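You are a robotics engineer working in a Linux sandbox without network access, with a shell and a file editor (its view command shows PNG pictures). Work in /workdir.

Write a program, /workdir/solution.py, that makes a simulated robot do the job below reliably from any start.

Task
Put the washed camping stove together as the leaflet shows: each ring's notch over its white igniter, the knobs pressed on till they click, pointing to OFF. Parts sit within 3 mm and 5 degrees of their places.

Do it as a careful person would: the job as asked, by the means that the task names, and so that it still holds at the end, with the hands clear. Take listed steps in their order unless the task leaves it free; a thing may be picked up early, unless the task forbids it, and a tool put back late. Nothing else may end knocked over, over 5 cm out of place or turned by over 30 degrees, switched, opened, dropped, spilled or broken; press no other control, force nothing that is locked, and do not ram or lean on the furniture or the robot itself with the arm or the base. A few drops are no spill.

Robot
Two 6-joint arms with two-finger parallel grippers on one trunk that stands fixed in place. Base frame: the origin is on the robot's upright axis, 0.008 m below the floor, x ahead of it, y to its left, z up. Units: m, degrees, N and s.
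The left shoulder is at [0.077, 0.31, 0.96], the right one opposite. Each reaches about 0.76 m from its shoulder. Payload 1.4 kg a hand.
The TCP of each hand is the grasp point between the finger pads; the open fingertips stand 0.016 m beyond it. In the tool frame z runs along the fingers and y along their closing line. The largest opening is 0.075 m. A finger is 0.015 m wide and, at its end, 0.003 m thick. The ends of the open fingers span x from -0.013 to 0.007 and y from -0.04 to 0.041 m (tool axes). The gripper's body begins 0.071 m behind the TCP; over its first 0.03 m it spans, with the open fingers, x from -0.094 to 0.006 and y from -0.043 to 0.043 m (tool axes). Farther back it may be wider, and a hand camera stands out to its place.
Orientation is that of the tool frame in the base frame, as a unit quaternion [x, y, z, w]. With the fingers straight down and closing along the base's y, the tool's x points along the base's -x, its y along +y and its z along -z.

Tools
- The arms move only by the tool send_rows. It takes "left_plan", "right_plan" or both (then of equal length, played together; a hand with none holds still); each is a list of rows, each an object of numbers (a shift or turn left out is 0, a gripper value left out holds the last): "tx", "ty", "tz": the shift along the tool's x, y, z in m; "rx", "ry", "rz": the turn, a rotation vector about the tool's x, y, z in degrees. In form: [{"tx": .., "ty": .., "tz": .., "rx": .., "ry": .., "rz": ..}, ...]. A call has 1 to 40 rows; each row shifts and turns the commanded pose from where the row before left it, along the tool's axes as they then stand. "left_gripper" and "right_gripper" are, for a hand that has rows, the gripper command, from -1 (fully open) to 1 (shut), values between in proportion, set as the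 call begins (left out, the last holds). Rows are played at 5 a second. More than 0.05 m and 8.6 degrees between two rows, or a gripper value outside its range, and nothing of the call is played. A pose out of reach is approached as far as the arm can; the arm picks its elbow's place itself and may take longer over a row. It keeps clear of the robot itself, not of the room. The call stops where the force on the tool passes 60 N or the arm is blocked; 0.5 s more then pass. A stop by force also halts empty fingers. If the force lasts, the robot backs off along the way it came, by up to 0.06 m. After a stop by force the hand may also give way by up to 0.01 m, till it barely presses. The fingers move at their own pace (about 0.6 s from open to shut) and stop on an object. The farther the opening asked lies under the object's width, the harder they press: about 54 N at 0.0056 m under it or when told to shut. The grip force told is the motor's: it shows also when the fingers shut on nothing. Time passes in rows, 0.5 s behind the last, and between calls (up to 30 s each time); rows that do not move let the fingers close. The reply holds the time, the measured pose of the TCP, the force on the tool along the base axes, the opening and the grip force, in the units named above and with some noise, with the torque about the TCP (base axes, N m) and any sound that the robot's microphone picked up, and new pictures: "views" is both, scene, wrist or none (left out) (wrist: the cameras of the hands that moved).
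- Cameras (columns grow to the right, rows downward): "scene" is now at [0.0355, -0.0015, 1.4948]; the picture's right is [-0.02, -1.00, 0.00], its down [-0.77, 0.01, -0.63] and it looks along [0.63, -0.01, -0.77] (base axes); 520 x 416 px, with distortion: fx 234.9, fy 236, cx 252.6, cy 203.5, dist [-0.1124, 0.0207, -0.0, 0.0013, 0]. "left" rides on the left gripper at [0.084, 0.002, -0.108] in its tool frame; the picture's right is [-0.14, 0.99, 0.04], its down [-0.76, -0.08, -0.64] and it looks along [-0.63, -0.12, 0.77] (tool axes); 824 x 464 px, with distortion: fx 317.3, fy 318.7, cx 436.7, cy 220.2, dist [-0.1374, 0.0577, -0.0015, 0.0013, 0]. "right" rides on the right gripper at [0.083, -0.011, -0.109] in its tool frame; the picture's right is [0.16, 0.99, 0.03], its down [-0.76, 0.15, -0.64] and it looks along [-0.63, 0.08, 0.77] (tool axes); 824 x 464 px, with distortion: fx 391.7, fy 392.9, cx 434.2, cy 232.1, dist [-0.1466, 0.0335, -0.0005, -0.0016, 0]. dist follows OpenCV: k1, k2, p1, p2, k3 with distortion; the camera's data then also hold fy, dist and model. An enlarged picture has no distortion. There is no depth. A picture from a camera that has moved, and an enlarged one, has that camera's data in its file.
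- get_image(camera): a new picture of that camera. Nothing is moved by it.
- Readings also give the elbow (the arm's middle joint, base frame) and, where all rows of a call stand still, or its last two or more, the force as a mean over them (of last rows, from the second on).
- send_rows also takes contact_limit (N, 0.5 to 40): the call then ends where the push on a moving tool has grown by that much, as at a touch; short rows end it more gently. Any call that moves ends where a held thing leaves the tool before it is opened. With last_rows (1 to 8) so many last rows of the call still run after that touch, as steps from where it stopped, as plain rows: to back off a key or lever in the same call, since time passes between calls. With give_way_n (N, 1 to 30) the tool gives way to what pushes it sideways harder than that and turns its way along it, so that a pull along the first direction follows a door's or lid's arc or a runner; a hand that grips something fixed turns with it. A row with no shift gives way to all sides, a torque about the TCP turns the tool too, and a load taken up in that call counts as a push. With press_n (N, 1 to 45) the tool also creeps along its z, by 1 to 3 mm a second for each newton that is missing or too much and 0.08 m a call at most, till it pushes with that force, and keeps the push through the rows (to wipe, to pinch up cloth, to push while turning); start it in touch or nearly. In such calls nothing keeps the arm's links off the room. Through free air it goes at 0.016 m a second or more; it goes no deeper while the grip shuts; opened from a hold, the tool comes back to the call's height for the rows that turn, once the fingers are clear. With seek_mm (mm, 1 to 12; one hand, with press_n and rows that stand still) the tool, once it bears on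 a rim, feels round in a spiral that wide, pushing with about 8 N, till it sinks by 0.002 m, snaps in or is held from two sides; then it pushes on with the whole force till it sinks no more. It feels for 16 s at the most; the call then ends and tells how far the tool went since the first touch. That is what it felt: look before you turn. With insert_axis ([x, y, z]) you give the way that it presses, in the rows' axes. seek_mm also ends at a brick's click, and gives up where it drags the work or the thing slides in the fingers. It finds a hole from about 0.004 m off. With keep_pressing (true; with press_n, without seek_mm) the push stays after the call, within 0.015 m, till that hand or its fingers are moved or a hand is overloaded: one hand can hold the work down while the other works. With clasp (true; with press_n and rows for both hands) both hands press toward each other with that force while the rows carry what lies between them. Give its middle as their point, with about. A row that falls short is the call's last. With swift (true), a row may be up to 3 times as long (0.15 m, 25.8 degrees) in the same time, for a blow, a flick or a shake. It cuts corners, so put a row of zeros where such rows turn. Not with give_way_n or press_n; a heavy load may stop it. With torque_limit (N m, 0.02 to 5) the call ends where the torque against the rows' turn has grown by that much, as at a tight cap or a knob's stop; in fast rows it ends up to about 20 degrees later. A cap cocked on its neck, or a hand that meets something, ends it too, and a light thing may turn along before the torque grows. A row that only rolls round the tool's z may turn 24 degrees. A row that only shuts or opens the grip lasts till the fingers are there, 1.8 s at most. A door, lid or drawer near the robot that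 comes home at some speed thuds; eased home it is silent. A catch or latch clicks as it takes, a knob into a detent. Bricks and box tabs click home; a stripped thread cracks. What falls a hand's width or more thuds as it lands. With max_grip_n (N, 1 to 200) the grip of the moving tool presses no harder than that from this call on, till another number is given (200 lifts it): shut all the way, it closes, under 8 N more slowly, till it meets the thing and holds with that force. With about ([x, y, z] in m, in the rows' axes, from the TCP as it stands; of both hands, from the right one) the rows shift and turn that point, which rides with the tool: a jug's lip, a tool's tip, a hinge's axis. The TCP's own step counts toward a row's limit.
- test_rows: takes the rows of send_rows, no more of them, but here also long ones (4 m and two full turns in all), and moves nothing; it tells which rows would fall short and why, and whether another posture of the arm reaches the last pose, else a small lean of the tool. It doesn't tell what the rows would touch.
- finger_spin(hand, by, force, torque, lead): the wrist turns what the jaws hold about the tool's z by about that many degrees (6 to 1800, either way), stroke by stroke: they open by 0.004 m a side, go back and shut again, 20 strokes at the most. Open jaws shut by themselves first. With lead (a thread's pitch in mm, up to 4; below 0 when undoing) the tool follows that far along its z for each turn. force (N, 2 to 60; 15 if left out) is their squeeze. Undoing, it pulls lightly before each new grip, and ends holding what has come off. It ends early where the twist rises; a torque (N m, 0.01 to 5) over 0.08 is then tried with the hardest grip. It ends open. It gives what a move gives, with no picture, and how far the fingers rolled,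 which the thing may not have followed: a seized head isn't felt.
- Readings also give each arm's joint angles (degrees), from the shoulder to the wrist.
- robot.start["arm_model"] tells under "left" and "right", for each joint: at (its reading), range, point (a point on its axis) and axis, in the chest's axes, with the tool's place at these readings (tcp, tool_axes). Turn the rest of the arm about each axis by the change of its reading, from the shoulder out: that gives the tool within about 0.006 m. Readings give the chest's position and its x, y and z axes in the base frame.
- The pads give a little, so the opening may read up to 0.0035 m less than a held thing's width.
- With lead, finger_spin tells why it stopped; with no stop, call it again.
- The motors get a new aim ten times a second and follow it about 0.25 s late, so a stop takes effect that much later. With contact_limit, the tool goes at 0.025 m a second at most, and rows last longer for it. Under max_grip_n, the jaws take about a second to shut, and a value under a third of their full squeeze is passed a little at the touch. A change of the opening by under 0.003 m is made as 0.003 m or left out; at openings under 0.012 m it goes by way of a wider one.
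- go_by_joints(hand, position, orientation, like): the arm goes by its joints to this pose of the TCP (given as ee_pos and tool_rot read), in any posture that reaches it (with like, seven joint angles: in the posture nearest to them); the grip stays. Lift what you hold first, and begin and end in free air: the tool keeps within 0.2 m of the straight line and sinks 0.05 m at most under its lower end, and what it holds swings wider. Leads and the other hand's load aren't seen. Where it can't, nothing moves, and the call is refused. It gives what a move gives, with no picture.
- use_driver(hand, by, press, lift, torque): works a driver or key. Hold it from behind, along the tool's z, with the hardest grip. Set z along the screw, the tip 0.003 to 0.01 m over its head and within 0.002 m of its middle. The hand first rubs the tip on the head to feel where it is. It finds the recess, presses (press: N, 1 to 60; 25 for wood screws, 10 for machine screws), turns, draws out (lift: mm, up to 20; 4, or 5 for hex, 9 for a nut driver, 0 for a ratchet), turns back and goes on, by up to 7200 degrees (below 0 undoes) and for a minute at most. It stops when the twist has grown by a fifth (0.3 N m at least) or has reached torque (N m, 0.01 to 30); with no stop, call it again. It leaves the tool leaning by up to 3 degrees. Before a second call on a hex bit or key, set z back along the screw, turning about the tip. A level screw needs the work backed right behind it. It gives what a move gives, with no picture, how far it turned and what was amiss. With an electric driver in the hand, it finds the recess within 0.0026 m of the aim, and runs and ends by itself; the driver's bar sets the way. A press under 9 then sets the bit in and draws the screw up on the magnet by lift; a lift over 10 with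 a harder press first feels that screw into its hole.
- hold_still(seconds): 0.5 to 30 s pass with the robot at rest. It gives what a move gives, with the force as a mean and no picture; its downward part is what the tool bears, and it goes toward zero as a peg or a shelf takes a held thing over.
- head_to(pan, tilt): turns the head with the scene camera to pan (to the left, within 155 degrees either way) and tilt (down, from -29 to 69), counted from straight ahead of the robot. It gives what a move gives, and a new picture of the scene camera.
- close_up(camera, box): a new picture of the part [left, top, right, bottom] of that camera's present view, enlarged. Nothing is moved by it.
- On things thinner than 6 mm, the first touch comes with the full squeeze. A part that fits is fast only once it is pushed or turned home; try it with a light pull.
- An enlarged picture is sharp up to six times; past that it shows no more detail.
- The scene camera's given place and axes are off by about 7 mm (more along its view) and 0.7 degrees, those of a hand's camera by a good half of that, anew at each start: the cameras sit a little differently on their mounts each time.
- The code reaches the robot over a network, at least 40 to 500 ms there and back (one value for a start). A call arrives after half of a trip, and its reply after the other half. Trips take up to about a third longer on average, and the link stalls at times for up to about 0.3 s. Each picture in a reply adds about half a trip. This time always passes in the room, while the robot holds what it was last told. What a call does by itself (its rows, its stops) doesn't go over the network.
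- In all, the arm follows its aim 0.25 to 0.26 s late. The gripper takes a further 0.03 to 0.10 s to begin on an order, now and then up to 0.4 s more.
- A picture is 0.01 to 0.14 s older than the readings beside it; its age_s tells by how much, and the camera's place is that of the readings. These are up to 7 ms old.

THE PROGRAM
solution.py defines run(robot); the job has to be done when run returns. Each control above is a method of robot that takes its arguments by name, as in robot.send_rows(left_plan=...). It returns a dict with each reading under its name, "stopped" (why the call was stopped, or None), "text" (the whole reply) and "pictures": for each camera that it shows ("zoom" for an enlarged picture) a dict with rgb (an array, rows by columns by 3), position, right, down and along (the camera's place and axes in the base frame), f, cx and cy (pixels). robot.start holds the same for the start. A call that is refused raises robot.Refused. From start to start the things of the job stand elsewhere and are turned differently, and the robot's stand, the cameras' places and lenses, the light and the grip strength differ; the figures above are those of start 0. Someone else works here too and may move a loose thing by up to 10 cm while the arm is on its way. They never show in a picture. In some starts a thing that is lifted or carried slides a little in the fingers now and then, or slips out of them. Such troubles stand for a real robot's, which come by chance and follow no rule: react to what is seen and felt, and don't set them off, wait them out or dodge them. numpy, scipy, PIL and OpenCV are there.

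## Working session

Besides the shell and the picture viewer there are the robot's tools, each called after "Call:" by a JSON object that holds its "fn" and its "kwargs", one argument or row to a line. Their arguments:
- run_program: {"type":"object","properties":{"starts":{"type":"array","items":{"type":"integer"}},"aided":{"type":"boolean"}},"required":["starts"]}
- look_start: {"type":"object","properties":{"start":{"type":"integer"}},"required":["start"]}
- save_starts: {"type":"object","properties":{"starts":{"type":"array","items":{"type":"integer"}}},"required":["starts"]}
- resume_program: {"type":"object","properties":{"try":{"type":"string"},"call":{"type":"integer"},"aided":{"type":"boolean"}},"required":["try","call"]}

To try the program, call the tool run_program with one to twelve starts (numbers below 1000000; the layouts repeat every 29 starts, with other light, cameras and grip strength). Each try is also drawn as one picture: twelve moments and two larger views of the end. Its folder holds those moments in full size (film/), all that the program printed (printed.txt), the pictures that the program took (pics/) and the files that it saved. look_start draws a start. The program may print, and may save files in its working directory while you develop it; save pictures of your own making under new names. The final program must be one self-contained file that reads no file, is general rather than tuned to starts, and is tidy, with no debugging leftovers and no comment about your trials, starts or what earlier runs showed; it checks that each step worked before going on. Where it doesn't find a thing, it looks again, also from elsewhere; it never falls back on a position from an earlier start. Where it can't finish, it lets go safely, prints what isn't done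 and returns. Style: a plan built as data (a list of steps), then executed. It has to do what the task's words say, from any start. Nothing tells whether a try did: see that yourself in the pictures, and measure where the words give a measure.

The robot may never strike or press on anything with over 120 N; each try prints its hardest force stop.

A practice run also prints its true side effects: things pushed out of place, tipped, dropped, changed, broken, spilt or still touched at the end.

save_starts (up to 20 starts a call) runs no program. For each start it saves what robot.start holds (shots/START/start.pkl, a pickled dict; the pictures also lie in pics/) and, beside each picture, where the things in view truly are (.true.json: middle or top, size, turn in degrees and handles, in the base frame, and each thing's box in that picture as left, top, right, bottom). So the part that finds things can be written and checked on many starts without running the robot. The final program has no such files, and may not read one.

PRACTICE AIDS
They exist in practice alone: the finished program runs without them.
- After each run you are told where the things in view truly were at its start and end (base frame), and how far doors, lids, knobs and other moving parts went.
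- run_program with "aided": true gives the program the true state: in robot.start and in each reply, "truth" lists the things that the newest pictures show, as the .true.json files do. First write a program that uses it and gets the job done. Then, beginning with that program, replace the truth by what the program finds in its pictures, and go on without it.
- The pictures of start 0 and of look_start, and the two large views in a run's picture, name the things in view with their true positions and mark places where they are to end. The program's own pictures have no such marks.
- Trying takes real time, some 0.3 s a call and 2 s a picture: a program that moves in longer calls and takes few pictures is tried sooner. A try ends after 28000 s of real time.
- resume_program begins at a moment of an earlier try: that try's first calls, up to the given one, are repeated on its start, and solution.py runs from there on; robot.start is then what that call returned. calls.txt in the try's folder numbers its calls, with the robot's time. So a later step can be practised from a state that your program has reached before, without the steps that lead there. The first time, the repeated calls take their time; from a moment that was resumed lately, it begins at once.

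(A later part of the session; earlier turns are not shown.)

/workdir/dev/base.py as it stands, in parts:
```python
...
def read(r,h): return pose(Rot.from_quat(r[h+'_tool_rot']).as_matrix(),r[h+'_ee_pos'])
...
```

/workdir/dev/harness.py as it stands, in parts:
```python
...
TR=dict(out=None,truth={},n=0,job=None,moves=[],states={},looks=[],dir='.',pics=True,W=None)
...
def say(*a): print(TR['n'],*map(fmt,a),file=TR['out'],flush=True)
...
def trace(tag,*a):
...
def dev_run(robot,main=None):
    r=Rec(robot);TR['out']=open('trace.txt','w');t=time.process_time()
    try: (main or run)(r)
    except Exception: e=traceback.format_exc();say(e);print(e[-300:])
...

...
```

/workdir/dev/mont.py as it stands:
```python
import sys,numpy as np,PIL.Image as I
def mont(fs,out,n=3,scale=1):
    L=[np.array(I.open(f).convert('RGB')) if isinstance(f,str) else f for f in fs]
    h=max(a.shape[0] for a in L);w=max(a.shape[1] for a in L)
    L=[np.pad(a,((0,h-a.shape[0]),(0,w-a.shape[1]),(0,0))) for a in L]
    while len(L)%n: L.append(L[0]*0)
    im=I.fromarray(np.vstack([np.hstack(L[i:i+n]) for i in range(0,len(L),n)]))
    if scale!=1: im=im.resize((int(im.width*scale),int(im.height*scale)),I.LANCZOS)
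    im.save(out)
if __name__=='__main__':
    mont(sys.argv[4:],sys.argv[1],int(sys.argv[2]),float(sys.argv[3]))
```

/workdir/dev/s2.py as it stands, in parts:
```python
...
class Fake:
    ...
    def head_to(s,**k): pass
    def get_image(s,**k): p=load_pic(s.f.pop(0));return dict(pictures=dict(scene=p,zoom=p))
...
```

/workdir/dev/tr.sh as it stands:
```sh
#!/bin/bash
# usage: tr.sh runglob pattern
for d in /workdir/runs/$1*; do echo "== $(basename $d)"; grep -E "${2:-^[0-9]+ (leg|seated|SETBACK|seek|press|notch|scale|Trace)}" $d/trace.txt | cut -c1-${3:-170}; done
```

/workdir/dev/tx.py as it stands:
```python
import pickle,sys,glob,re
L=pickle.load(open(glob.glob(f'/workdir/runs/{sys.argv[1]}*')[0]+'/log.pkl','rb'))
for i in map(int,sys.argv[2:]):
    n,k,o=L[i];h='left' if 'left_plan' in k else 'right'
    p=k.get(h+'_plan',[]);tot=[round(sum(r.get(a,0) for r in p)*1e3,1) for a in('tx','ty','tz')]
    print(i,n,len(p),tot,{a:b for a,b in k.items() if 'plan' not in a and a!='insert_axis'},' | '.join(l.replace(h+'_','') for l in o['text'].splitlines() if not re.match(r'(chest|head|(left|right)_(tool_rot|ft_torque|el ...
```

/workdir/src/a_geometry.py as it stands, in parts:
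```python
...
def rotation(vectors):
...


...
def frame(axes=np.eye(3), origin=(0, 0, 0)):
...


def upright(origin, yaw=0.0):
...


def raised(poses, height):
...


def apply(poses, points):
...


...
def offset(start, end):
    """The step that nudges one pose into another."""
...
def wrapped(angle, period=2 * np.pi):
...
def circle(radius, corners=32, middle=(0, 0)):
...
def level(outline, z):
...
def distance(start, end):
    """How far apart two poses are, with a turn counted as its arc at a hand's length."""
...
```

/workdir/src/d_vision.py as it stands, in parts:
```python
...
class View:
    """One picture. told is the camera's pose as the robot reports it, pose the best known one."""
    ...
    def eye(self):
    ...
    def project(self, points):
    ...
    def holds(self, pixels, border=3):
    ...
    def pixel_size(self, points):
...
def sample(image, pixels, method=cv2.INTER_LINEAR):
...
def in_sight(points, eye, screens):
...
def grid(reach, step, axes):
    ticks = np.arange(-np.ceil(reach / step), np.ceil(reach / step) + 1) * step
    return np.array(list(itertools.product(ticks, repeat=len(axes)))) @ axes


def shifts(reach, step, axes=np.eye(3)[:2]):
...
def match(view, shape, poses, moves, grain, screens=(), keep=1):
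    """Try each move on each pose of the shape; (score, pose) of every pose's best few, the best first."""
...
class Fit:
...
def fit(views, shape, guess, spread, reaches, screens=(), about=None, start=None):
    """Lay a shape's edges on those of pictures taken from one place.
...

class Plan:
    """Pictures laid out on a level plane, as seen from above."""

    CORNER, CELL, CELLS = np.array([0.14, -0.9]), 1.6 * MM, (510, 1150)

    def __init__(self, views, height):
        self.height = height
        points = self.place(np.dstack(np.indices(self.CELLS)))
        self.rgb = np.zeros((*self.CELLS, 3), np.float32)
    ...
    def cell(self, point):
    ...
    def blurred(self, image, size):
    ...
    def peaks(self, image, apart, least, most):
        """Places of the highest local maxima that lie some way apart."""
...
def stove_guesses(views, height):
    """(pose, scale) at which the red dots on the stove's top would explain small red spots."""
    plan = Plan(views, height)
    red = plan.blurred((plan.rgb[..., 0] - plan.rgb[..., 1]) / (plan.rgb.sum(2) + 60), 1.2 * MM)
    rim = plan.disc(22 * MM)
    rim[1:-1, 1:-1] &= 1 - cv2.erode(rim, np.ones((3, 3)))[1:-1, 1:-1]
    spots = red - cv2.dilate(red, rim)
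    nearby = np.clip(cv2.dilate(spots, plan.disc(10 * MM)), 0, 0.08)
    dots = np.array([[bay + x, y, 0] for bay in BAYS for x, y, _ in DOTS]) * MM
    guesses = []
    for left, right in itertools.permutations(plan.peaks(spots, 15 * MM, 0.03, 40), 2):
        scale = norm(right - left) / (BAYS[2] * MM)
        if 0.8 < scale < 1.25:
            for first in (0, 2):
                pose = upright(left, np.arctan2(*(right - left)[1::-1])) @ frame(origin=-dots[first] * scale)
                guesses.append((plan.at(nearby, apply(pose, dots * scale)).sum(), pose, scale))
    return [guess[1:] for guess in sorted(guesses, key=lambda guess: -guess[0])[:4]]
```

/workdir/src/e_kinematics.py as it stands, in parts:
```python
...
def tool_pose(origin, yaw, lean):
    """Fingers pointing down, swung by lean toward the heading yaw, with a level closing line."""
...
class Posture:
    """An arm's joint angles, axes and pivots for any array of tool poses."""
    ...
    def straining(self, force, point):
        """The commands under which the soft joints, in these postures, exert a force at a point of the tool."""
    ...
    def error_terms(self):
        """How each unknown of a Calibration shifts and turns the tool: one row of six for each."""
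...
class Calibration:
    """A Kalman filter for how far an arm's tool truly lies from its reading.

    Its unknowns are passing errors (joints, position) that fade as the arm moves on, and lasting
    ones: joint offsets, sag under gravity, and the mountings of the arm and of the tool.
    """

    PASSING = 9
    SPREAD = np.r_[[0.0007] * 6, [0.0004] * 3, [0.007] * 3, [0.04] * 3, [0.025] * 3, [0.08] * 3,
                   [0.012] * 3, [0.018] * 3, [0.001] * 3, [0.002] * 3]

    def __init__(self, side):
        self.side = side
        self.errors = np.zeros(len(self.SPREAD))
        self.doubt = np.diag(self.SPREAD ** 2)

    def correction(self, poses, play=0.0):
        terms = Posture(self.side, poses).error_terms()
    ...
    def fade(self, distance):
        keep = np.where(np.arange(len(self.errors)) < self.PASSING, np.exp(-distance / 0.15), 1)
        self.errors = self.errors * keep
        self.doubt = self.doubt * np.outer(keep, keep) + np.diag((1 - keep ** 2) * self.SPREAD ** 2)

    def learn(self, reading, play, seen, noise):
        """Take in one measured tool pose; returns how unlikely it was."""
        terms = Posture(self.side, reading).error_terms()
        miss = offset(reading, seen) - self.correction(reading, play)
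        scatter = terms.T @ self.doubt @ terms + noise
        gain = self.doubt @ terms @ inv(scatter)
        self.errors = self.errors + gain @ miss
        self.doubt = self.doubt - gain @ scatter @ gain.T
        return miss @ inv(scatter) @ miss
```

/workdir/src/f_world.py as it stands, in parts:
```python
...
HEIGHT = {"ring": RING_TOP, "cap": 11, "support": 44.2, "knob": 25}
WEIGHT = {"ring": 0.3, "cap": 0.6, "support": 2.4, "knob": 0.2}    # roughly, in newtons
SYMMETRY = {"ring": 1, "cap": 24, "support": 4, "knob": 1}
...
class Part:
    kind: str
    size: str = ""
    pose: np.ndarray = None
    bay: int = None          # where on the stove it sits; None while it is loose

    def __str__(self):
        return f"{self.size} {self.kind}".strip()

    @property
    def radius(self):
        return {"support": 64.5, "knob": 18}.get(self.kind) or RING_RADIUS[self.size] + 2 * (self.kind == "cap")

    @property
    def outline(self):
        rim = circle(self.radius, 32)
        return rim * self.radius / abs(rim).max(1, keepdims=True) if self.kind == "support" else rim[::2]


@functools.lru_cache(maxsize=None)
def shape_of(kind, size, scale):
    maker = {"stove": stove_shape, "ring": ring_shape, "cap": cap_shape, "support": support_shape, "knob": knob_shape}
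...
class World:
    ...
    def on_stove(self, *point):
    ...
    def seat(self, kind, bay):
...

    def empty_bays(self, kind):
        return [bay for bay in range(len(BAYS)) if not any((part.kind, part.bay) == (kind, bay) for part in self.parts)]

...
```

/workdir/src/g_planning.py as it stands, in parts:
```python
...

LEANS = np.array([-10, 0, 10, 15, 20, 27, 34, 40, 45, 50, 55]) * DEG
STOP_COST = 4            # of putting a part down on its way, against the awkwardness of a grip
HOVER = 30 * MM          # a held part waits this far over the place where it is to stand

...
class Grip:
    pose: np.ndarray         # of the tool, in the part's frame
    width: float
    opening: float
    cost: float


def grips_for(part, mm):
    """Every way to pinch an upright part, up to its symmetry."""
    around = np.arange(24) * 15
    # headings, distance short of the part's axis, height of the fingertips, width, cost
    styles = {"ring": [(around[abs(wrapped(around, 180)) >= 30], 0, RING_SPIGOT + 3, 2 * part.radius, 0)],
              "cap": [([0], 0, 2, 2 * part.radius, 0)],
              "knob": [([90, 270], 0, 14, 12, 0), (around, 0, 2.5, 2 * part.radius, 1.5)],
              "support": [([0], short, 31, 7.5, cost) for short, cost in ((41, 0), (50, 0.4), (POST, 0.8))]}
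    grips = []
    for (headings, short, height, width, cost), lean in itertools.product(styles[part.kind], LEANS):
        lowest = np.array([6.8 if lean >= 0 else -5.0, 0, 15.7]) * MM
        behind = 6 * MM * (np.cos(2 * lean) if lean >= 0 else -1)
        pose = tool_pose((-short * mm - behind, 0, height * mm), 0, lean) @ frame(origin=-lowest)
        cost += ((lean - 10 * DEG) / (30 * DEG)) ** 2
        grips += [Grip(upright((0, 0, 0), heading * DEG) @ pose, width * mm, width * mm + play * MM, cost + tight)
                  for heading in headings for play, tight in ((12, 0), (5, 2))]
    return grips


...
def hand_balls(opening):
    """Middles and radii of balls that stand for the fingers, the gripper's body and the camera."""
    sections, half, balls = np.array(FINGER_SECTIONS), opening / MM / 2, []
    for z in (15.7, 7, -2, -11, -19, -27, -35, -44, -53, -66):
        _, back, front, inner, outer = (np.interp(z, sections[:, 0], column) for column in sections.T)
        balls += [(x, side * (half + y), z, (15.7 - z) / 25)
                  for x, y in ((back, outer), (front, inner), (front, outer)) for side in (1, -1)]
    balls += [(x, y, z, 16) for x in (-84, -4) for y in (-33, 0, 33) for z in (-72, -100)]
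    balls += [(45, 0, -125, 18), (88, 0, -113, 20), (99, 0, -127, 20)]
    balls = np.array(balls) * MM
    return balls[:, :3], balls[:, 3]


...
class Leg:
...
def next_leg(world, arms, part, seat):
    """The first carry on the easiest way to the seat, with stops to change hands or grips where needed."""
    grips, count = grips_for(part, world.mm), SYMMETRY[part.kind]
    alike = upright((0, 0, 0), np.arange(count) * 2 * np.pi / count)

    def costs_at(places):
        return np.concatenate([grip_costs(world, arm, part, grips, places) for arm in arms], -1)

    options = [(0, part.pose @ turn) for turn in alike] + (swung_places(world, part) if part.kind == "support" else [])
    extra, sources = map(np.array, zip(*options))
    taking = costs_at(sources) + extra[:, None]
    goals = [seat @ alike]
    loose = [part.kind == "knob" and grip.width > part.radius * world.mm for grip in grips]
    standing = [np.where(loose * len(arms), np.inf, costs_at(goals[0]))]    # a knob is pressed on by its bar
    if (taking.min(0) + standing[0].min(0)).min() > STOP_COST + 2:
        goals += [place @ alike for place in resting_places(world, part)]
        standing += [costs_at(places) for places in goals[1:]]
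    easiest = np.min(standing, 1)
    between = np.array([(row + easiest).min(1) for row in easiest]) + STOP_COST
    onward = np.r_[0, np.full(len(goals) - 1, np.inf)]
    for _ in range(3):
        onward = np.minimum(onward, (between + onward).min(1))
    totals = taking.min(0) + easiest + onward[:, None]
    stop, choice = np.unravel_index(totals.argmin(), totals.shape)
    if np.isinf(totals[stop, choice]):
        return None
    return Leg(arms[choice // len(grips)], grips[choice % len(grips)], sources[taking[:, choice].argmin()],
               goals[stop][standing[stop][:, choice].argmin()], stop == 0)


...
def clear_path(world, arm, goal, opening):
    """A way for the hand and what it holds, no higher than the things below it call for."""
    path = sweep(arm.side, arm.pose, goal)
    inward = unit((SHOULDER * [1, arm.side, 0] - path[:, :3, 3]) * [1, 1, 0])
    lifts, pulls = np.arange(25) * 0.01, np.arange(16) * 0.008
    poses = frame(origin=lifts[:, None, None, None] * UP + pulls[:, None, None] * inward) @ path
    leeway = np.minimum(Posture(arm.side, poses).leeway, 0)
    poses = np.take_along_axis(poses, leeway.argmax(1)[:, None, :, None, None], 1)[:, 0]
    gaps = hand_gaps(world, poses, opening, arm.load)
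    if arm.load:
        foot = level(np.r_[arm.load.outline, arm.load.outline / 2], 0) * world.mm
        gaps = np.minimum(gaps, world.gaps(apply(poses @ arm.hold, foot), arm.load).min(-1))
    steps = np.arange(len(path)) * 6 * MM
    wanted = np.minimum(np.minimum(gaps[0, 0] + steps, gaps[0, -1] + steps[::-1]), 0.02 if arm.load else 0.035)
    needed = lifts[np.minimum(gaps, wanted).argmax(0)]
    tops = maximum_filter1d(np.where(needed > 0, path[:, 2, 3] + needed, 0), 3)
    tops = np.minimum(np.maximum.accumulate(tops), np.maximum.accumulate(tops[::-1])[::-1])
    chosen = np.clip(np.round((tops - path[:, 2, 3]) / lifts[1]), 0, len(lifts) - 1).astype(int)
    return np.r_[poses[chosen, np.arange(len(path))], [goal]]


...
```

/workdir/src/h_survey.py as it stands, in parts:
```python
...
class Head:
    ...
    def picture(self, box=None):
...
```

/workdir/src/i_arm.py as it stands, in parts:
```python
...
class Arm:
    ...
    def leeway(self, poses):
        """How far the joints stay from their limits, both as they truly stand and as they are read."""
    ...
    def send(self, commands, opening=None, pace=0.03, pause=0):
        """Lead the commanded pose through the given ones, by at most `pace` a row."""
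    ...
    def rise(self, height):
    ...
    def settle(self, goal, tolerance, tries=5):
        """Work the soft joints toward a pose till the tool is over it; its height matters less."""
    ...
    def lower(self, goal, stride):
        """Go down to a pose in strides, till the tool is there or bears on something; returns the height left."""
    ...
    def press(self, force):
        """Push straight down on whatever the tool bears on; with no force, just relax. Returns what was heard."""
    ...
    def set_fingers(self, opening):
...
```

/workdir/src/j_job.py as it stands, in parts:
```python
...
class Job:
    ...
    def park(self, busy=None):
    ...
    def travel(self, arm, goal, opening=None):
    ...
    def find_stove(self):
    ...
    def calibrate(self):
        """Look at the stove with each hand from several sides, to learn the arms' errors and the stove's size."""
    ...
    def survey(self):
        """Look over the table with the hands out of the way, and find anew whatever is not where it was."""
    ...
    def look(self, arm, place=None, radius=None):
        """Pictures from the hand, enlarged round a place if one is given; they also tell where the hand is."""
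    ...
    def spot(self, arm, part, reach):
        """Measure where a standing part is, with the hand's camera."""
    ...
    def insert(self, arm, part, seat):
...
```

View /workdir/v/a.png

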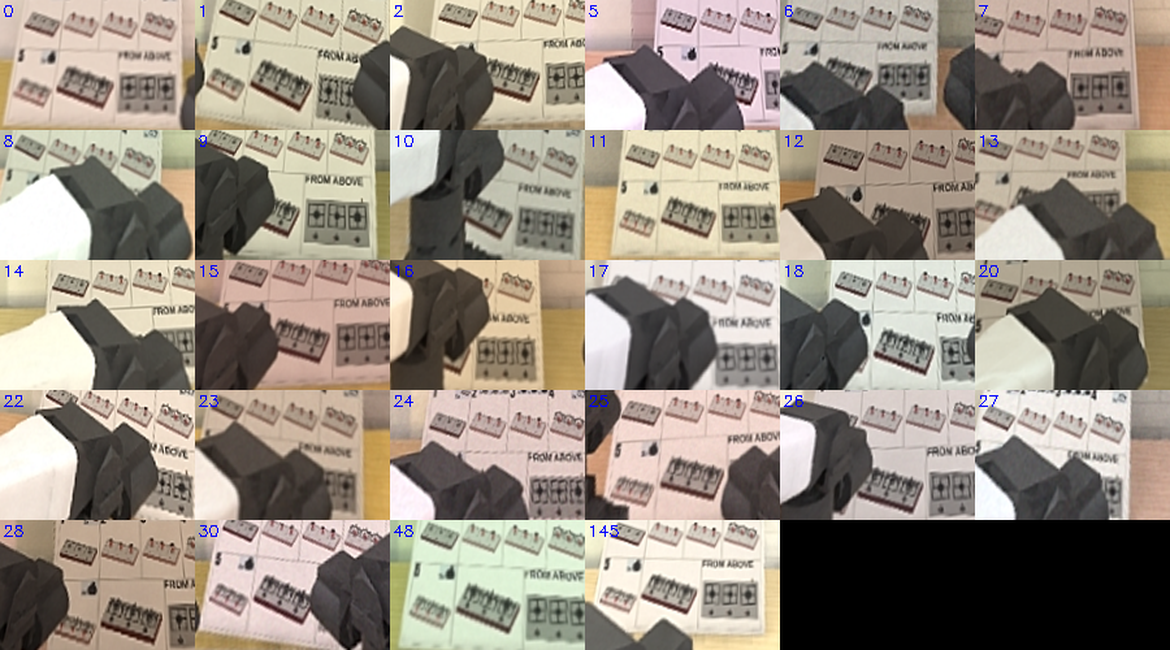

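```bash
cd /workdir && python dev/tx.py 017_start3 339; python - <<'E'
import re
p='/workdir/src/g_planning.py';s=open(p).read()
s=s.replace("balls += [(45, 0, -125, 18), (88, 0, -113, 20), (99, 0, -127, 20)]","balls += [(40, 0, -125, 18)] + [(x, y, z, 15) for x, z in ((77, -114), (91, -130)) for y in (-15, 15)]")
open(p,'w').write(s)
E
cat > solution.py <<'E'
import sys; sys.path.insert(0,'/workdir/dev')
import lib
from lib import *
def stove(): return [(t['centre'],t['yaw']) for t in TR['truth'] if t['name'].endswith('stove')]
def main(robot):
    job=Job(robot);job.find_stove();job.calibrate();job.survey();w=job.world
    arm=job.arms[1]
    sp=w.on_stove(BAYS[2],SPINDLE_Y,COLLAR_TOP+1.5)[:3,3]
    head=np.arctan2(*(sp-SHOULDER*[1,arm.side,1])[1::-1])
    lean=next(l for l in LEANS if arm.leeway(tool_pose(sp+UP*.04,head,l))>3*DEG)
    P=tool_pose(sp,head,lean)@frame(origin=(-3*MM,0,-13*MM))
    P[2,3]+=sp[2]-apply(P,np.array([6.8,0,15.7])*MM)[2]
    say('lean',lean/DEG,stove())
    job.travel(arm,raised(P,.03),.022);job.look(arm);arm.settle(raised(P,.016),1*MM);arm.lower(P,8*MM);arm.settle(P,1*MM);arm.set_fingers(0);job.look(arm)
    d=-np.array([np.cos(head),np.sin(head),0]);R0=arm.reading
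    for F in (3,6,9,12,15,18,21,24,28,32):
        arm.send([Posture(arm.side,arm.reading).straining(F*d,FINGERTIPS)],pace=.01)
        say('pull',F,arm.force,offset(R0,arm.reading),stove())
        if norm(offset(R0,arm.reading)[:3])>.025: break
    arm.press(0);arm.set_fingers(.022);arm.rise(.04);arm.picture();say(stove())
    for arm,lean in ((job.arms[1],None),(job.arms[0],None),(job.arms[0],40*DEG)):
        job.park(arm)
        sp=w.on_stove(-arm.side*80,-95,0)[:3,3];head=np.arctan2(*(sp-SHOULDER*[1,arm.side,1])[1::-1])
        lean=lean or next(l for l in LEANS if arm.leeway(tool_pose(sp+UP*.05,head,l))>3*DEG)
        P=tool_pose(sp,head,lean)@frame(origin=-np.array([6.8,0,15.7])*MM)
        job.travel(arm,raised(P,.03),.012);arm.settle(raised(P,.016),1*MM);arm.lower(raised(P,-.002),8*MM);R0=arm.reading
        say('lean',lean/DEG)
        try:
            for F in (8,16,24,30,36,42,47):
                arm.press(F);say('press',F,arm.force,offset(R0,arm.reading),offset(arm.reading,arm.command))
            arm.press(15)
        except Setback as e: say('press',e,arm.force)
        arm.press(0);arm.rise(.04);arm.picture();say(stove())
def run(robot): lib.dev_run(robot,main)
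E
```

```text
339 send_rows 4 [73.4, -14.8, 24.4] {} time_s: 474.5 | ee_pos: [0.5964, 0.0303, 0.8385] | ft_force: [-4.8, -3.6, 1.8] | width: 0.0118 | stops so far: 1 | stopped in row 4 (right hand): the arm was blocked; the commanded pose is now the measured one
```

Call:
{"fn": "run_program", "kwargs": {
  "starts": [21,3],
  "aided": true
}}

```text
start 21: the program ran to its end; ended at 211 s after 121 calls; force stops 0; side effects: none; picture: runs/019_start21/film.png
truly, at the start (base frame, m): medium burner ring middle [0.546, -0.283, 0.746], turned -63.0 degrees; medium burner cap middle [0.488, 0.142, 0.738], turned 80.0 degrees; pan support middle [0.589, 0.425, 0.756], turned 106.0 degrees; small burner ring middle [0.46, -0.36, 0.746], turned 149.0 degrees; small burner cap middle [0.493, -0.209, 0.738], turned 11.0 degrees; pan support middle [0.802, 0.351, 0.756], turned 1.0 degrees; large burner ring middle [0.495, 0.267, 0.746], turned 143.0 degrees; large burner cap middle [0.468, -0.034, 0.738], turned -96.0 degrees; pan support middle [0.707, -0.465, 0.756], turned 0.0 degrees; stove knob middle [0.513, 0.079, 0.746], turned 114.0 degrees; stove knob middle [0.678, -0.332, 0.746], turned 102.0 degrees; stove knob middle [0.503, -0.103, 0.746], turned 155.0 degrees
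truly, at the end (base frame, m): medium burner ring middle [0.546, -0.283, 0.746], turned -63.0 degrees; medium burner cap middle [0.488, 0.142, 0.738], turned 80.0 degrees; pan support middle [0.589, 0.425, 0.756], turned 106.0 degrees; small burner ring middle [0.46, -0.36, 0.746], turned 149.0 degrees; small burner cap middle [0.469, -0.207, 0.738], turned 6.0 degrees; pan support middle [0.802, 0.351, 0.756], turned 1.0 degrees; large burner ring middle [0.495, 0.267, 0.746], turned 143.0 degrees; large burner cap middle [0.468, -0.034, 0.738], turned -96.0 degrees; pan support middle [0.707, -0.465, 0.756], turned 0.0 degrees; stove knob middle [0.513, 0.079, 0.746], turned 113.0 degrees; stove knob middle [0.678, -0.332, 0.746], turned 102.0 degrees; stove knob middle [0.488, -0.102, 0.746], turned 153.0 degrees; camping stove middle [0.659, -0.002, 0.772], turned -98.0 degrees; stove leaflet middle [0.997, 0.019, 0.872], turned -94.0 degrees
cpu 11

start 3: the program ran to its end; ended at 184 s after 131 calls; force stops 0; side effects: none; picture: runs/019_start3/film.png
truly, at the start (base frame, m): medium burner ring middle [0.496, 0.155, 0.744], turned -15.0 degrees; medium burner cap middle [0.449, 0.216, 0.737], turned 50.0 degrees; pan support middle [0.458, 0.541, 0.755], turned -141.0 degrees; small burner ring middle [0.67, -0.283, 0.744], turned 129.0 degrees; small burner cap middle [0.514, 0.049, 0.737], turned -139.0 degrees; pan support middle [0.658, 0.594, 0.755], turned -80.0 degrees; large burner ring middle [0.535, -0.145, 0.744], turned -57.0 degrees; large burner cap middle [0.494, -0.033, 0.737], turned -71.0 degrees; pan support middle [0.738, -0.108, 0.755], turned 65.0 degrees; stove knob middle [0.442, 0.322, 0.744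], turned -29.0 degrees; stove knob middle [0.628, -0.219, 0.744], turned 53.0 degrees; stove knob middle [0.46, 0.062, 0.744], turned 136.0 degrees
truly, at the end (base frame, m): medium burner ring middle [0.495, 0.154, 0.744], turned -15.0 degrees; medium burner cap middle [0.449, 0.216, 0.737], turned 50.0 degrees; pan support middle [0.458, 0.541, 0.755], turned -141.0 degrees; small burner ring middle [0.67, -0.283, 0.744], turned 129.0 degrees; small burner cap middle [0.513, 0.049, 0.737], turned -139.0 degrees; pan support middle [0.658, 0.594, 0.755], turned -80.0 degrees; large burner ring middle [0.535, -0.145, 0.744], turned -57.0 degrees; large burner cap middle [0.494, -0.033, 0.737], turned -71.0 degrees; pan support middle [0.738, -0.108, 0.755], turned 65.0 degrees; stove knob middle [0.442, 0.322, 0.744], turned -29.0 degrees; stove knob middle [0.628, -0.219, 0.744], turned 53.0 degrees; stove knob middle [0.46, 0.062, 0.744], turned 136.0 degrees; camping stove middle [0.653, 0.194, 0.771], turned -81.0 degrees; stove leaflet middle [0.953, 0.344, 0.854], turned -82.0 degrees
cpu 15
```

```bash
cd /workdir && dev/tr.sh 019 "^[0-9]+ (lean|pull|press|\[|Trace|scale)" 150
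```

```text
== 019_start21
39 scale 1.05 1.052
51 lean 20 []
63 pull 3 [4.1 2.2 1.3] (-0.5 0.3 -0.2 0.1 0.3 0.1) [([0.687, 0.01, 0.772], -95.0)]
64 pull 6 [ 2.7  1.9 -0.4] (-3.0 0.4 -1.1 0.1 0.8 0.1) [([0.687, 0.01, 0.772], -95.0)]
65 pull 9 [1.6 0.7 2.8] (-13.0 -1.0 -2.2 -0.2 3.0 -0.0) [([0.68, 0.007, 0.772], -96.0)]
66 pull 12 [6.5 3.5 1.5] (-31.8 -4.3 -3.2 -1.1 6.8 0.0) [([0.665, 0.001, 0.772], -97.0)]
70 [([0.659, -0.002, 0.772], -98.0)]
81 lean 27
82 press 8 [2.3 1.8 8.8] (-1.9 1.6 -1.5 0.1 0.3 0.2) (-32.0 -17.2 -43.1 -4.0 8.3 -0.1)
83 press 16 [ 2.   0.  15.5] (-4.4 1.3 -5.7 -0.1 1.2 0.3) (-68.4 -32.9 -77.7 -7.6 16.1 -0.0)
84 press 24 [-0.1  0.4 23. ] (-7.7 1.9 -10.4 -0.2 1.8 0.5) (-105.1 -51.7 -105.9 -11.5 24.3 -0.2)
85 press 30 [ 4.3  2.4 27.6] (-9.4 0.7 -17.9 -0.3 2.4 0.5) (-135.3 -64.2 -119.4 -14.2 29.8 0.0)
86 press the right arm stopped in row 2 (right hand): the arm was blocked (hand on something outside); the commanded pose is now the measured one [-5.
89 [([0.659, -0.002, 0.772], -98.0)]
96 lean 27
97 press 8 [ 2.5 -0.2  7. ] (-0.8 2.0 -1.5 0.3 0.3 -0.1) (-29.4 9.8 -39.1 2.7 7.3 0.1)
98 press 16 [ 1.8 -1.7 15.3] (-2.0 3.6 -3.7 0.6 0.6 -0.0) (-61.6 22.7 -73.2 5.7 14.8 -0.0)
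99 press 24 [ 1.3  0.5 22.2] (-5.4 5.6 -7.3 1.0 1.6 0.0) (-93.8 35.2 -100.7 8.3 21.4 -0.1)
100 press 30 [ 1.5 -0.7 27.4] (-7.8 7.2 -13.6 1.3 2.2 0.1) (-118.3 44.4 -114.6 10.2 26.5 -0.1)
101 press 36 [ 2.6 -0.3 35.2] (-8.6 7.8 -15.2 1.4 2.4 0.2) (-145.6 54.8 -133.3 12.1 31.6 -0.2)
102 press the left arm stopped in row 2 (left hand): the arm was blocked (hand on something outside); the commanded pose is now the measured one [-4. 
105 [([0.659, -0.002, 0.772], -98.0)]
114 lean 40
115 press 8 [-0.4 -0.2  8.2] (-1.8 2.4 -2.4 0.5 0.6 0.0) (-40.7 13.7 -47.2 3.5 9.8 0.1)
116 press 16 [ 0.3 -0.1 17.5] (-4.2 3.5 -5.4 0.9 1.0 0.0) (-86.7 32.3 -85.3 7.4 20.1 0.1)
117 press 24 [ 1.8 -1.3 22.9] (-9.1 5.0 -13.5 1.4 2.1 -0.1) (-133.1 50.0 -108.2 11.1 29.3 0.1)
118 press the left arm stopped in row 3 (left hand): the arm was blocked (hand on something outside); the commanded pose is now the measured one [ 0.5
121 [([0.659, -0.002, 0.772], -98.0)]
== 019_start3
38 scale 1.052 1.056
54 lean 45 []
71 pull 3 [4.2 1.3 2.2] (-1.3 1.8 0.0 -0.0 0.1 0.2) [([0.669, 0.206, 0.771], -77.0)]
72 pull 6 [4.  2.1 1.5] (-2.5 1.8 -1.2 -0.1 0.4 0.2) [([0.669, 0.206, 0.771], -77.0)]
73 pull 9 [6.4 2.9 2.1] (-6.4 1.5 -2.0 -0.6 1.5 0.4) [([0.667, 0.205, 0.771], -78.0)]
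74 pull 12 [5.4 4.2 5.7] (-15.4 -0.8 -4.1 -1.6 3.4 0.5) [([0.663, 0.202, 0.771], -79.0)]
75 pull 15 [6.3 4.5 5.4] (-30.5 -7.3 -5.3 -3.4 7.1 0.9) [([0.653, 0.194, 0.771], -81.0)]
79 [([0.653, 0.194, 0.771], -81.0)]
89 lean 50
90 press 8 [2.3 1.2 6.9] (-2.5 1.1 -4.2 -0.3 0.4 0.2) (-38.6 -33.5 -71.5 -8.7 10.9 -0.2)
91 press 16 [ 0.3 -1.6 16.1] (-6.5 0.4 -10.7 -0.9 1.4 0.5) (-86.8 -71.3 -129.3 -17.4 21.3 -0.3)
92 press the right arm stopped in row 5 (right hand): the arm was blocked (hand on something outside); the commanded pose is now the measured one [-10
95 [([0.653, 0.194, 0.771], -81.0)]
104 lean 10
105 press 8 [ 1.9  0.  10. ] (-0.7 -0.8 -0.8 -0.1 0.0 -0.0) (-14.5 1.6 -26.7 0.3 4.1 0.0)
106 press 16 [ 0.5  1.2 16.9] (-1.2 -0.6 -2.8 -0.1 0.2 -0.0) (-31.6 1.6 -51.5 0.4 8.0 0.1)
107 press 24 [ 0.3 -0.6 23.6] (-2.2 -0.5 -4.5 -0.1 0.5 -0.1) (-49.1 2.8 -76.3 0.6 11.9 0.2)
108 press 30 [ 2.6  1.  30.5] (-5.3 -2.3 -10.5 -0.1 1.4 -0.2) (-61.1 5.5 -89.2 0.7 14.0 0.2)
109 press 36 [-2.3  0.8 35.9] (-5.9 -2.6 -12.4 -0.2 1.6 -0.2) (-75.6 5.1 -109.0 1.0 16.6 0.2)
110 press 42 [-1.9  0.4 41.4] (-6.1 -1.4 -13.4 -0.1 1.8 -0.2) (-90.6 4.9 -125.6 1.1 19.1 0.2)
111 press 47 [-5.2  0.5 47.8] (-6.3 0.1 -14.5 -0.2 2.2 0.0) (-102.8 5.2 -138.2 1.1 20.9 -0.0)
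115 [([0.653, 0.194, 0.771], -81.0)]
123 lean 40
124 press 8 [-2.2 -0.1  8.9] (-1.4 -0.1 -1.7 0.2 0.4 -0.1) (-43.1 3.5 -39.5 0.6 10.3 -0.0)
125 press 16 [-2.4  0.1 18.8] (-3.8 0.3 -4.1 0.1 1.1 -0.1) (-90.5 6.8 -70.6 1.6 20.4 -0.1)
126 press 24 [-1.2  0.6 23.1] (-9.2 1.0 -12.3 0.2 2.5 0.1) (-137.0 10.3 -86.0 2.1 29.8 -0.3)
127 press 30 [-2.3 -0.8 30.1] (-10.3 1.4 -13.7 0.1 3.0 -0.1) (-175.7 13.2 -99.4 2.8 37.3 -0.0)
128 press the left arm stopped in row 2 (left hand): the arm was blocked (hand on something outside); the commanded pose is now the measured one [-0.7
131 [([0.653, 0.194, 0.771], -81.0)]
```

```bash
cd /workdir && dev/tr.sh 017_start24 "press" 100 && python - <<'E'
import re
def sub(p,a,b,n=1):
    s=open(p).read();assert a in s,(p,a);open(p,'w').write(s.replace(a,b))
d='/workdir/src/d_vision.py'
s=open(d).read().replace('class Plan:','class TopView:').replace('plan = Plan(','top = TopView(');s=re.sub(r'\bplan\.','top.',s);open(d,'w').write(s)
e='/workdir/src/e_kinematics.py'
sub(e,'''np.r_[[0.0007] * 6, [0.0004] * 3, [0.007] * 3, [0.04] * 3, [0.025] * 3, [0.08] * 3,
                   [0.012] * 3, [0.018] * 3, [0.001] * 3, [0.002] * 3]''','''np.r_[[0.001] * 6, [0.0006] * 3, [0.007] * 3, [0.04] * 3, [0.02] * 3, [0.12] * 3,
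                   [0.012] * 3, [0.018] * 3, [0.0006] * 3, [0.003] * 3]''')
s=open(e).read();i=s.index('    def learn(')
s=s[:i]+'''    def learn(self, reading, play, seen, noise):
        """Take in one measured tool pose, an unlikely one as a passing error; returns how unlikely it was."""
        terms = Posture(self.side, reading).error_terms()
        miss = offset(reading, seen) - self.correction(reading, play)
        surprise = miss @ inv(terms.T @ self.doubt @ terms + noise) @ miss
        self.doubt = self.doubt + np.diag(self.PASSING * self.SPREAD ** 2) * max(surprise - 20, 0) / 10
        scatter = terms.T @ self.doubt @ terms + noise
        gain = self.doubt @ terms @ inv(scatter)
        self.errors = self.errors + gain @ miss
        self.doubt = self.doubt - gain @ scatter @ gain.T
        return surprise
'''
s=s.replace("    PASSING = 9\n","").replace("[0.0006] * 3, [0.003] * 3]\n","[0.0006] * 3, [0.003] * 3]\n    PASSING = np.arange(len(SPREAD)) < 9\n").replace("np.arange(len(self.errors)) < self.PASSING","self.PASSING")
open(e,'w').write(s)

f='/workdir/src/f_world.py'
sub(f,'"support": 2.4, "knob": 0.2}','"support": 3.0, "knob": 0.2}')
sub(f,'''    bay: int = None          # where on the stove it sits; None while it is loose
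''','''    bay: int = None          # where on the stove it sits; None while it is loose
    tries: int = 0           # at getting it there
''')
sub(f,'''    def empty_bays(self''','''    def move_stove(self, pose):
        for part in self.parts:
            if part.bay is not None:
                part.pose = pose @ inv(self.stove) @ part.pose
        self.stove = pose

    def floor(self, points):
        """The height of the table, the stove's top or a burner's well under each point."""
        x, y, _ = np.moveaxis(apply(inv(self.stove), points) / self.mm, -1, 0)
        in_well = (abs(wrapped(x, BAYS[2])) < WELL_HALF) & (abs(y - BURNER_Y) < WELL_HALF)
        on_top = (abs(x) < STOVE_HALF[0]) & (abs(y) < STOVE_HALF[1])
        return self.table + on_top * (STOVE_HEIGHT - in_well * WELL_DEPTH) * self.mm

    def empty_bays(self''')

g='/workdir/src/g_planning.py'
sub(g,"45, 50, 55]","45, 50, 55, 60, 65]")
s=open(g).read();i=s.index('def grips_for');j=s.index('@functools.lru_cache(maxsize=None)\ndef hand_balls')
s=s[:i]+'''def pinch(point, heading, lean):
    """The tool pose whose fingertips reach down to a point and close on the upright line through it."""
    lowest = np.array([6.8 if lean >= 0 else -5.0, 0, 15.7]) * MM
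    behind = 6 * MM * (np.cos(2 * lean) if lean >= 0 else -1)
    return upright(point, heading) @ tool_pose((-behind, 0, 0), 0, lean) @ frame(origin=-lowest)


def grips_for(part, mm):
    """Every way to pinch an upright part, up to its symmetry."""
    around = np.arange(24) * 15
    # headings, distance short of the part's axis, height of the fingertips, width, cost
    styles = {"ring": [(around[abs(wrapped(around, 180)) >= 30], 0, RING_SPIGOT + 3, 2 * part.radius, 0)],
              "cap": [([0], 0, 2, 2 * part.radius, 0)],
              "knob": [([90, 270], 0, 14, 12, 0), (around, 0, 2.5, 2 * part.radius, 1.5)],
              "support": [([0], short, 31, 7.5, cost) for short, cost in ((41, 0), (50, 0.4), (POST, 0.8))]}
    grips = []
    for (headings, short, height, width, cost), lean in itertools.product(styles[part.kind], LEANS):
        pose = pinch((-short * mm, 0, height * mm), 0, lean)
        cost += ((lean - 10 * DEG) / (30 * DEG)) ** 2
        plays = ((12, 0), (5, 2)) + ((SWING_ROOM, 0.3),) * (short == POST)
        grips += [Grip(upright((0, 0, 0), heading * DEG) @ pose, lean, width * mm, width * mm + play * MM, cost + extra)
                  for heading in headings for play, extra in plays]
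    return grips


'''+s[j:]
s=s.replace("    pose: np.ndarray         # of the tool, in the part's frame\n","    pose: np.ndarray         # of the tool, in the part's frame\n    lean: float\n")
s=s.replace("HOVER = 30 * MM ","SWING_ROOM = 26          # millimetres between the open fingers and a bar that lies askew to them\nHOVER = 30 * MM ")
s=s.replace('''    taking = costs_at(sources) + extra[:, None]
    goals = [seat @ alike]
    loose = [part.kind == "knob" and grip.width > part.radius * world.mm for grip in grips]
    standing = [np.where(loose * len(arms), np.inf, costs_at(goals[0]))]    # a knob is pressed on by its bar
''','''    leans, widths, openings = np.array([(grip.lean, grip.width, grip.opening) for grip in grips] * len(arms)).T
    variety = np.random.default_rng(part.tries).random(len(leans)) * min(part.tries, 3)
    taking = costs_at(sources) + extra[:, None] + variety
    taking[np.ix_(extra > 0, openings < SWING_ROOM * MM)] = np.inf
    goals = [seat @ alike]
    standing = [costs_at(goals[0])]
    if part.kind == "knob":    # it is pressed on by its bar, and the arm presses best with its fingers steep
        standing[0] += np.where(widths > part.radius * world.mm, np.inf, (leans / (24 * DEG)) ** 4)
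''')
open(g,'w').write(s)
sub(g,"0.02 if arm.load else 0.035)","0.025 if arm.load else 0.05)")
E
cat > src/h_survey.py <<'E'
# ---------------------------------------------------------------- looking over the table

FINE = np.array([2.5, 1.2, 0.8, 0.8]) * MM
ROUGH_YAWS = {"ring": range(0, 20, 4), "cap": [0], "knob": range(0, 360, 20), "support": [-3, 0, 3]}
NEAR_YAWS = {"ring": range(-6, 7, 2), "cap": [0], "knob": [-10, 0, 10], "support": [-3, 0, 3]}
EVERY_YAW = {"ring": range(0, 360, 2), "cap": [0], "knob": range(0, 360, 10), "support": range(-45, 45, 3)}


def take_picture(robot, camera, box=None):
    if box is None:
        return View(robot.get_image(camera=camera)["pictures"][camera])
    return View(robot.close_up(camera=camera, box=[int(edge) for edge in box])["pictures"]["zoom"])


def spun(pose, degrees):
    return pose @ upright((0, 0, 0), np.asarray(degrees) * DEG)


class Look:
    """What a camera sees from one place: a whole picture, and enlarged ones as they are needed."""

    def __init__(self, camera):
        self.camera = camera
        self.whole = camera.picture()
        self.tiles, self.details = [], []

    def enlarged(self, pixel, zoom):
        size = np.round(self.whole.size / zoom)
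        corner = np.round(np.clip(pixel - size / 2, 0, self.whole.size - size))
        return self.camera.picture(np.r_[corner, corner + size])

    @property
    def views(self):
        return [self.whole, *self.tiles]

    def best_view(self, point):
        """The tile that has the point farthest from its border, else the whole picture."""
        def room(view):
            pixel = view.project(point)
            return 20 if view is self.whole else min(*pixel, *(view.size - pixel))
        return max(self.views, key=room)

    def detail(self, point, radius):
        """A picture that shows a ball round the point as sharply as is of use."""
        for view in self.details:
            if view.holds(view.project(point), radius / view.pixel_size(point)):
                return view
        pixel = self.whole.pixel_size(point)
        zoom = min(self.whole.size[1] * pixel / (2 * radius), pixel / (0.1 * MM), 6)
        if zoom < 1.3:
            return self.whole
        self.details.append(self.enlarged(self.whole.project(point), zoom))
        return self.details[-1]


class Head:
    """The scene camera."""

    def __init__(self, robot):
        self.robot, self.aim = robot, None
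        self.tilt_error = np.eye(4)

    def picture(self, box=None):
        view = take_picture(self.robot, "scene", box)
        view.pose = view.told @ self.tilt_error
        return view

    def look(self, aim, height):
        """A look with three tiles along the band of the table that the arms can reach."""
        if aim != self.aim:
            self.robot.head_to(pan=aim[0], tilt=aim[1])
            self.aim = aim
        look = Look(self)
        row = look.whole.project(apply(upright((0, 0, height), aim[0] * DEG), (0.52, 0, 0)))[1]
        look.tiles = [look.enlarged((column, row), 2.7) for column in np.linspace(0, look.whole.size[0], 3)]
        return look


def find_stove(look, height):
    """The world with just the stove in it, if the head's look shows it."""
    spread, found = [0.02] * 3 + [0.02, 0.02, 0.1], []
    for pose, scale in stove_guesses(look.views, height):
        for sizes in itertools.permutations(RING_RADIUS):
            result = fit(look.tiles, shape_of("stove", sizes, scale), pose, spread, np.array([6, 4, 2, 2]) * MM)
            found.append((result.share * (result.count > 120), World(result.pose, scale, sizes)))
        if max(share for share, _ in found) > 0.8:
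            break
    share, world = max(found, key=lambda pair: pair[0], default=(0, None))
    trace("found", share, world and world.sizes, result)  #DEV
    if share < 0.6:
        return None
    views = [look.detail(world.on_stove(x, 0, 0)[:3, 3], 0.17) for x in (-120, 120)]
    world.stove = fit(views, world.shape(), world.stove, spread, np.array([3, 2, 1]) * MM).pose
    return world


def follow_stove(look, world):
    """Keep up with the stove if it has slid over the table; tells whether the head's look shows it."""
    def fit_from(pose):
        return fit(look.tiles, world.shape(), pose, [0.02, 0.02, 1e-5, 1e-5, 1e-5, 0.1],
                   np.array([6, 4, 2, 2]) * MM, world.screens())

    best = fit_from(world.stove)
    if best.share < 0.75:
        fits = [fit_from(pose) for pose, _ in stove_guesses(look.views, world.stove[2, 3])]
        best = max(fits + [best], key=lambda result: result.count)
    trace("follow", best, offset(world.stove, best.pose))  #DEV
    if best.share > 0.5 and distance(world.stove, best.pose) > 1.2 * MM:
        world.move_stove(best.pose)
    return best.share > 0.5


def part_spots(views, height, mm):
    """Where on a level plane things stand out from their ground: square frames, and blobs."""
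    top = TopView(views, height + 6 * mm)
    ground = cv2.medianBlur(top.rgb.astype(np.uint8), int(0.14 / top.CELL) | 1).astype(np.float32)
    odd = np.minimum(norm(top.rgb - ground, axis=2) / (norm(ground, axis=2) + 30), 0.6)
    dark = np.clip(1 - (top.rgb.sum(2) + 30) / (ground.sum(2) + 30), 0, 0.6)
    cells = (np.dstack(np.indices((141, 141))) - 70) * top.CELL / mm
    yaws, squares = np.arange(0, 90, 4) * DEG, []
    for yaw in yaws:
        ring = abs(abs(cells @ rotation(UP * yaw)[:2, :2]).max(2) - 61)
        bars, beside = ring < 4, (ring > 7) & (ring < 14)
        squares.append(cv2.filter2D(dark, -1, (bars / bars.sum() - beside / beside.sum()).astype(np.float32)))
    best_yaw = yaws[np.argmax(squares, 0)]
    frames = [upright([*point[:2], height], best_yaw[top.cell(point)])
              for point in top.peaks(np.max(squares, 0), 0.05, 0.15, 10)]
    blobs = top.peaks(top.blurred(odd, 11 * mm) - top.blurred(odd, 25 * mm), 0.02, 0.035, 120)
    return frames, [upright([*point[:2], height]) for point in blobs]


def notch_bearing(view, ring, pose, mm, screens):
    """How many degrees round from a ring's -y its plain top face looks cut."""
    rims = np.vstack([level(circle(ring.radius - inset, 360), RING_TOP) for inset in (3.2, 4.2, 5.2)])
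    points = apply(spun(pose, -90), rims * mm)
    colours = sample(view.rgb, view.project(points).reshape(3, 360, 2)).astype(float)
    usual = median_filter(colours, (1, 61, 1), mode="wrap")
    odd = np.minimum(norm(colours - usual, axis=2) / (norm(usual, axis=2) + 30), 0.2)
    odd *= in_sight(points, view.eye, screens).reshape(3, 360)
    return wrapped(uniform_filter1d(odd.mean(0), round(NOTCH / (ring.radius - 4.2) / DEG), mode="wrap").argmax(), 360)


def best_of(fits):
    return max(fits, key=lambda result: result.quality, default=Fit(np.eye(4)))


def examine(world, view, part, guess, reach, yaws=NEAR_YAWS, rise=0.0, tilt=0.0, screens=()):
    """The best fit of a part that may be off a guess by some reach, rise and tilt, and turned by any of the yaws."""
    shape, screens = world.shape(part), [*screens, *world.screens(part)]
    step = max(reach / 6, 1.3 * view.pixel_size(guess[:3, 3]))
    spread = [5 * MM] * 2 + [rise + 0.3 * MM] + [tilt + 0.2 * DEG] * 2 + [1e-5 if part.kind == "cap" else 10 * DEG]

    def fit_from(pose):
        return fit([view], shape, pose, spread, FINE[part.kind == "ring":], screens, about=pose)

    tilts = frame(rotation(grid(tilt, 2 * step / (part.radius * world.mm), np.eye(3)[:2])))
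    poses = (spun(guess, yaws[part.kind])[:, None] @ tilts).reshape(-1, 4, 4)
    moves = (shifts(reach, step)[:, None] @ shifts(rise, step, [UP])).reshape(-1, 4, 4)
    best = best_of(fit_from(pose) for _, pose in match(view, shape, poses, moves, step / 2.6, screens, keep=2)[:5])
    if part.kind == "ring" and best.quality > 0.4:
        bearing = notch_bearing(view, part, best.pose, world.mm, screens)
        if abs(bearing) > 7:
            turned = best_of(map(fit_from, spun(best.pose, [bearing - 2, bearing + 2])))
            trace("notch", bearing, best, turned)  #DEV
            best = turned if turned.quality > best.quality - 0.05 else best
    return best


def find_parts(look, world, wanted, screens=()):
    """Move those of the wanted parts that a look shows on the table or on the stove into the world."""
    frames, blobs = [], []
    for height in (world.table, world.stove[2, 3]):
        for spots, found in zip((frames, blobs), part_spots(look.views, height, world.mm)):
            drops = [height - world.floor(spot[:3, 3]) for spot in found]
            spots += [raised(spot, -drop) for spot, drop in zip(found, drops) if abs(drop) < 0.01]
    for kind in ("support", "cap", "knob", "ring"):
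        types = {part.size: part for part in wanted if part.kind == kind}
        spots = [*filter(world.is_free, frames if kind == "support" else blobs),
                 *(world.seat(kind, bay) for bay in world.empty_bays(kind))]
        leads = [(score, pose, part.size) for spot, part in itertools.product(spots, types.values())
                 for score, pose in match(look.best_view(spot[:3, 3]), world.shape(part), spun(spot, ROUGH_YAWS[kind]),
                                          shifts(12 * MM, 1.5 * MM), 1 * MM, [*screens, *world.screens(part)])[:1]]
        for score, pose, size in sorted(leads, key=lambda lead: -lead[0])[:10]:
            part = next((part for part in wanted if (part.kind, part.size) == (kind, size)), None)
            if part and score > 0.25 and not any(norm(offset(other.pose, pose)[:3]) < 0.02 for other in world.parts):
                view = look.detail(pose[:3, 3], 1.7 * part.radius * world.mm)
                result = examine(world, view, part, pose, 2.5 * MM, EVERY_YAW, screens=screens)
                trace("lead", str(part), score, result)  #DEV
                if result.quality > 0.55:
                    part.pose = result.pose
                    wanted.remove(part)
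                    world.parts.append(part)
E
python - <<'E'
p='/workdir/src/d_vision.py';s=open(p).read()
s=s.replace("ticks = np.arange(-np.ceil(reach / step), np.ceil(reach / step) + 1) * step","ticks = np.arange(-round(reach / step), round(reach / step) + 1) * step")
open(p,'w').write(s)
E
grep -h "lead" runs/01[789]*/trace.txt | awk '{print $(NF-7), $(NF-6), $(NF-2)}' | sort | awk '{k=$1; q=$3; if(q>0.55){a[k]=a[k]" "$2"/"q}else{if(q>m[k])m[k]=q}} END{for(k in a)print k, "maxfalse",m[k], a[k]}' | cut -c1-700
```

```text
== 017_start24
cap maxfalse 0.21  0.9614/0.95 0.9639/0.89 0.9643/0.90 0.9673/0.94 0.9688/0.96 0.971/0.95 0.973/0.93 0.973/0.96 0.9749/0.94 0.9764/0.91 0.9774/0.91 0.9774/0.93 0.9794/0.92 0.9796/0.91 0.9803/0.92 0.9815/0.94 0.982/0.90 0.9834/0.95 0.984/0.93 0.9845/0.92 0.9849/0.94 0.9853/0.94 0.986/0.94
ring maxfalse   0.276/0.90 0.2838/0.93 0.4273/0.89 0.4616/0.88 0.4659/0.90 0.4896/0.89 0.5221/0.91 0.5264/0.94 0.5443/0.93 0.5526/0.92 0.5536/0.91 0.5584/0.89 0.5594/0.88 0.5765/0.90 0.5784/0.90 0.5814/0.92 0.5882/0.92 0.592/0.92 0.5922/0.90 0.5971/0.91 0.6006/0.91 0.6262/0.90 0.649/0.91
support maxfalse   0.8948/0.89 0.9013/0.87 0.91/0.89 0.9135/0.87 0.9158/0.89 0.9165/0.89 0.9269/0.87 0.9273/0.85 0.9278/0.87 0.9312/0.90 0.9374/0.85 0.9402/0.84 0.9429/0.88 0.9438/0.88 0.9462/0.89 0.9485/0.85 0.9494/0.87 0.9544/0.88 0.9561/0.87 0.9571/0.88 0.9605/0.87
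knob maxfalse   0.866/0.92 0.8663/0.96 0.8864/0.94 0.8929/0.96 0.8972/0.94 0.8979/0.93 0.9086/0.96 0.9207/0.96 0.9261/0.95 0.9285/0.97 0.9302/0.95 0.9308/0.94 0.9309/0.92 0.9323/0.94 0.9374/0.96 0.9406/0.96 0.9436/0.96 0.9475/0.97 0.955/0.97 0.9574/0.97 0.9601/0.97 0.9623/0.97 0.9624/0.97
```

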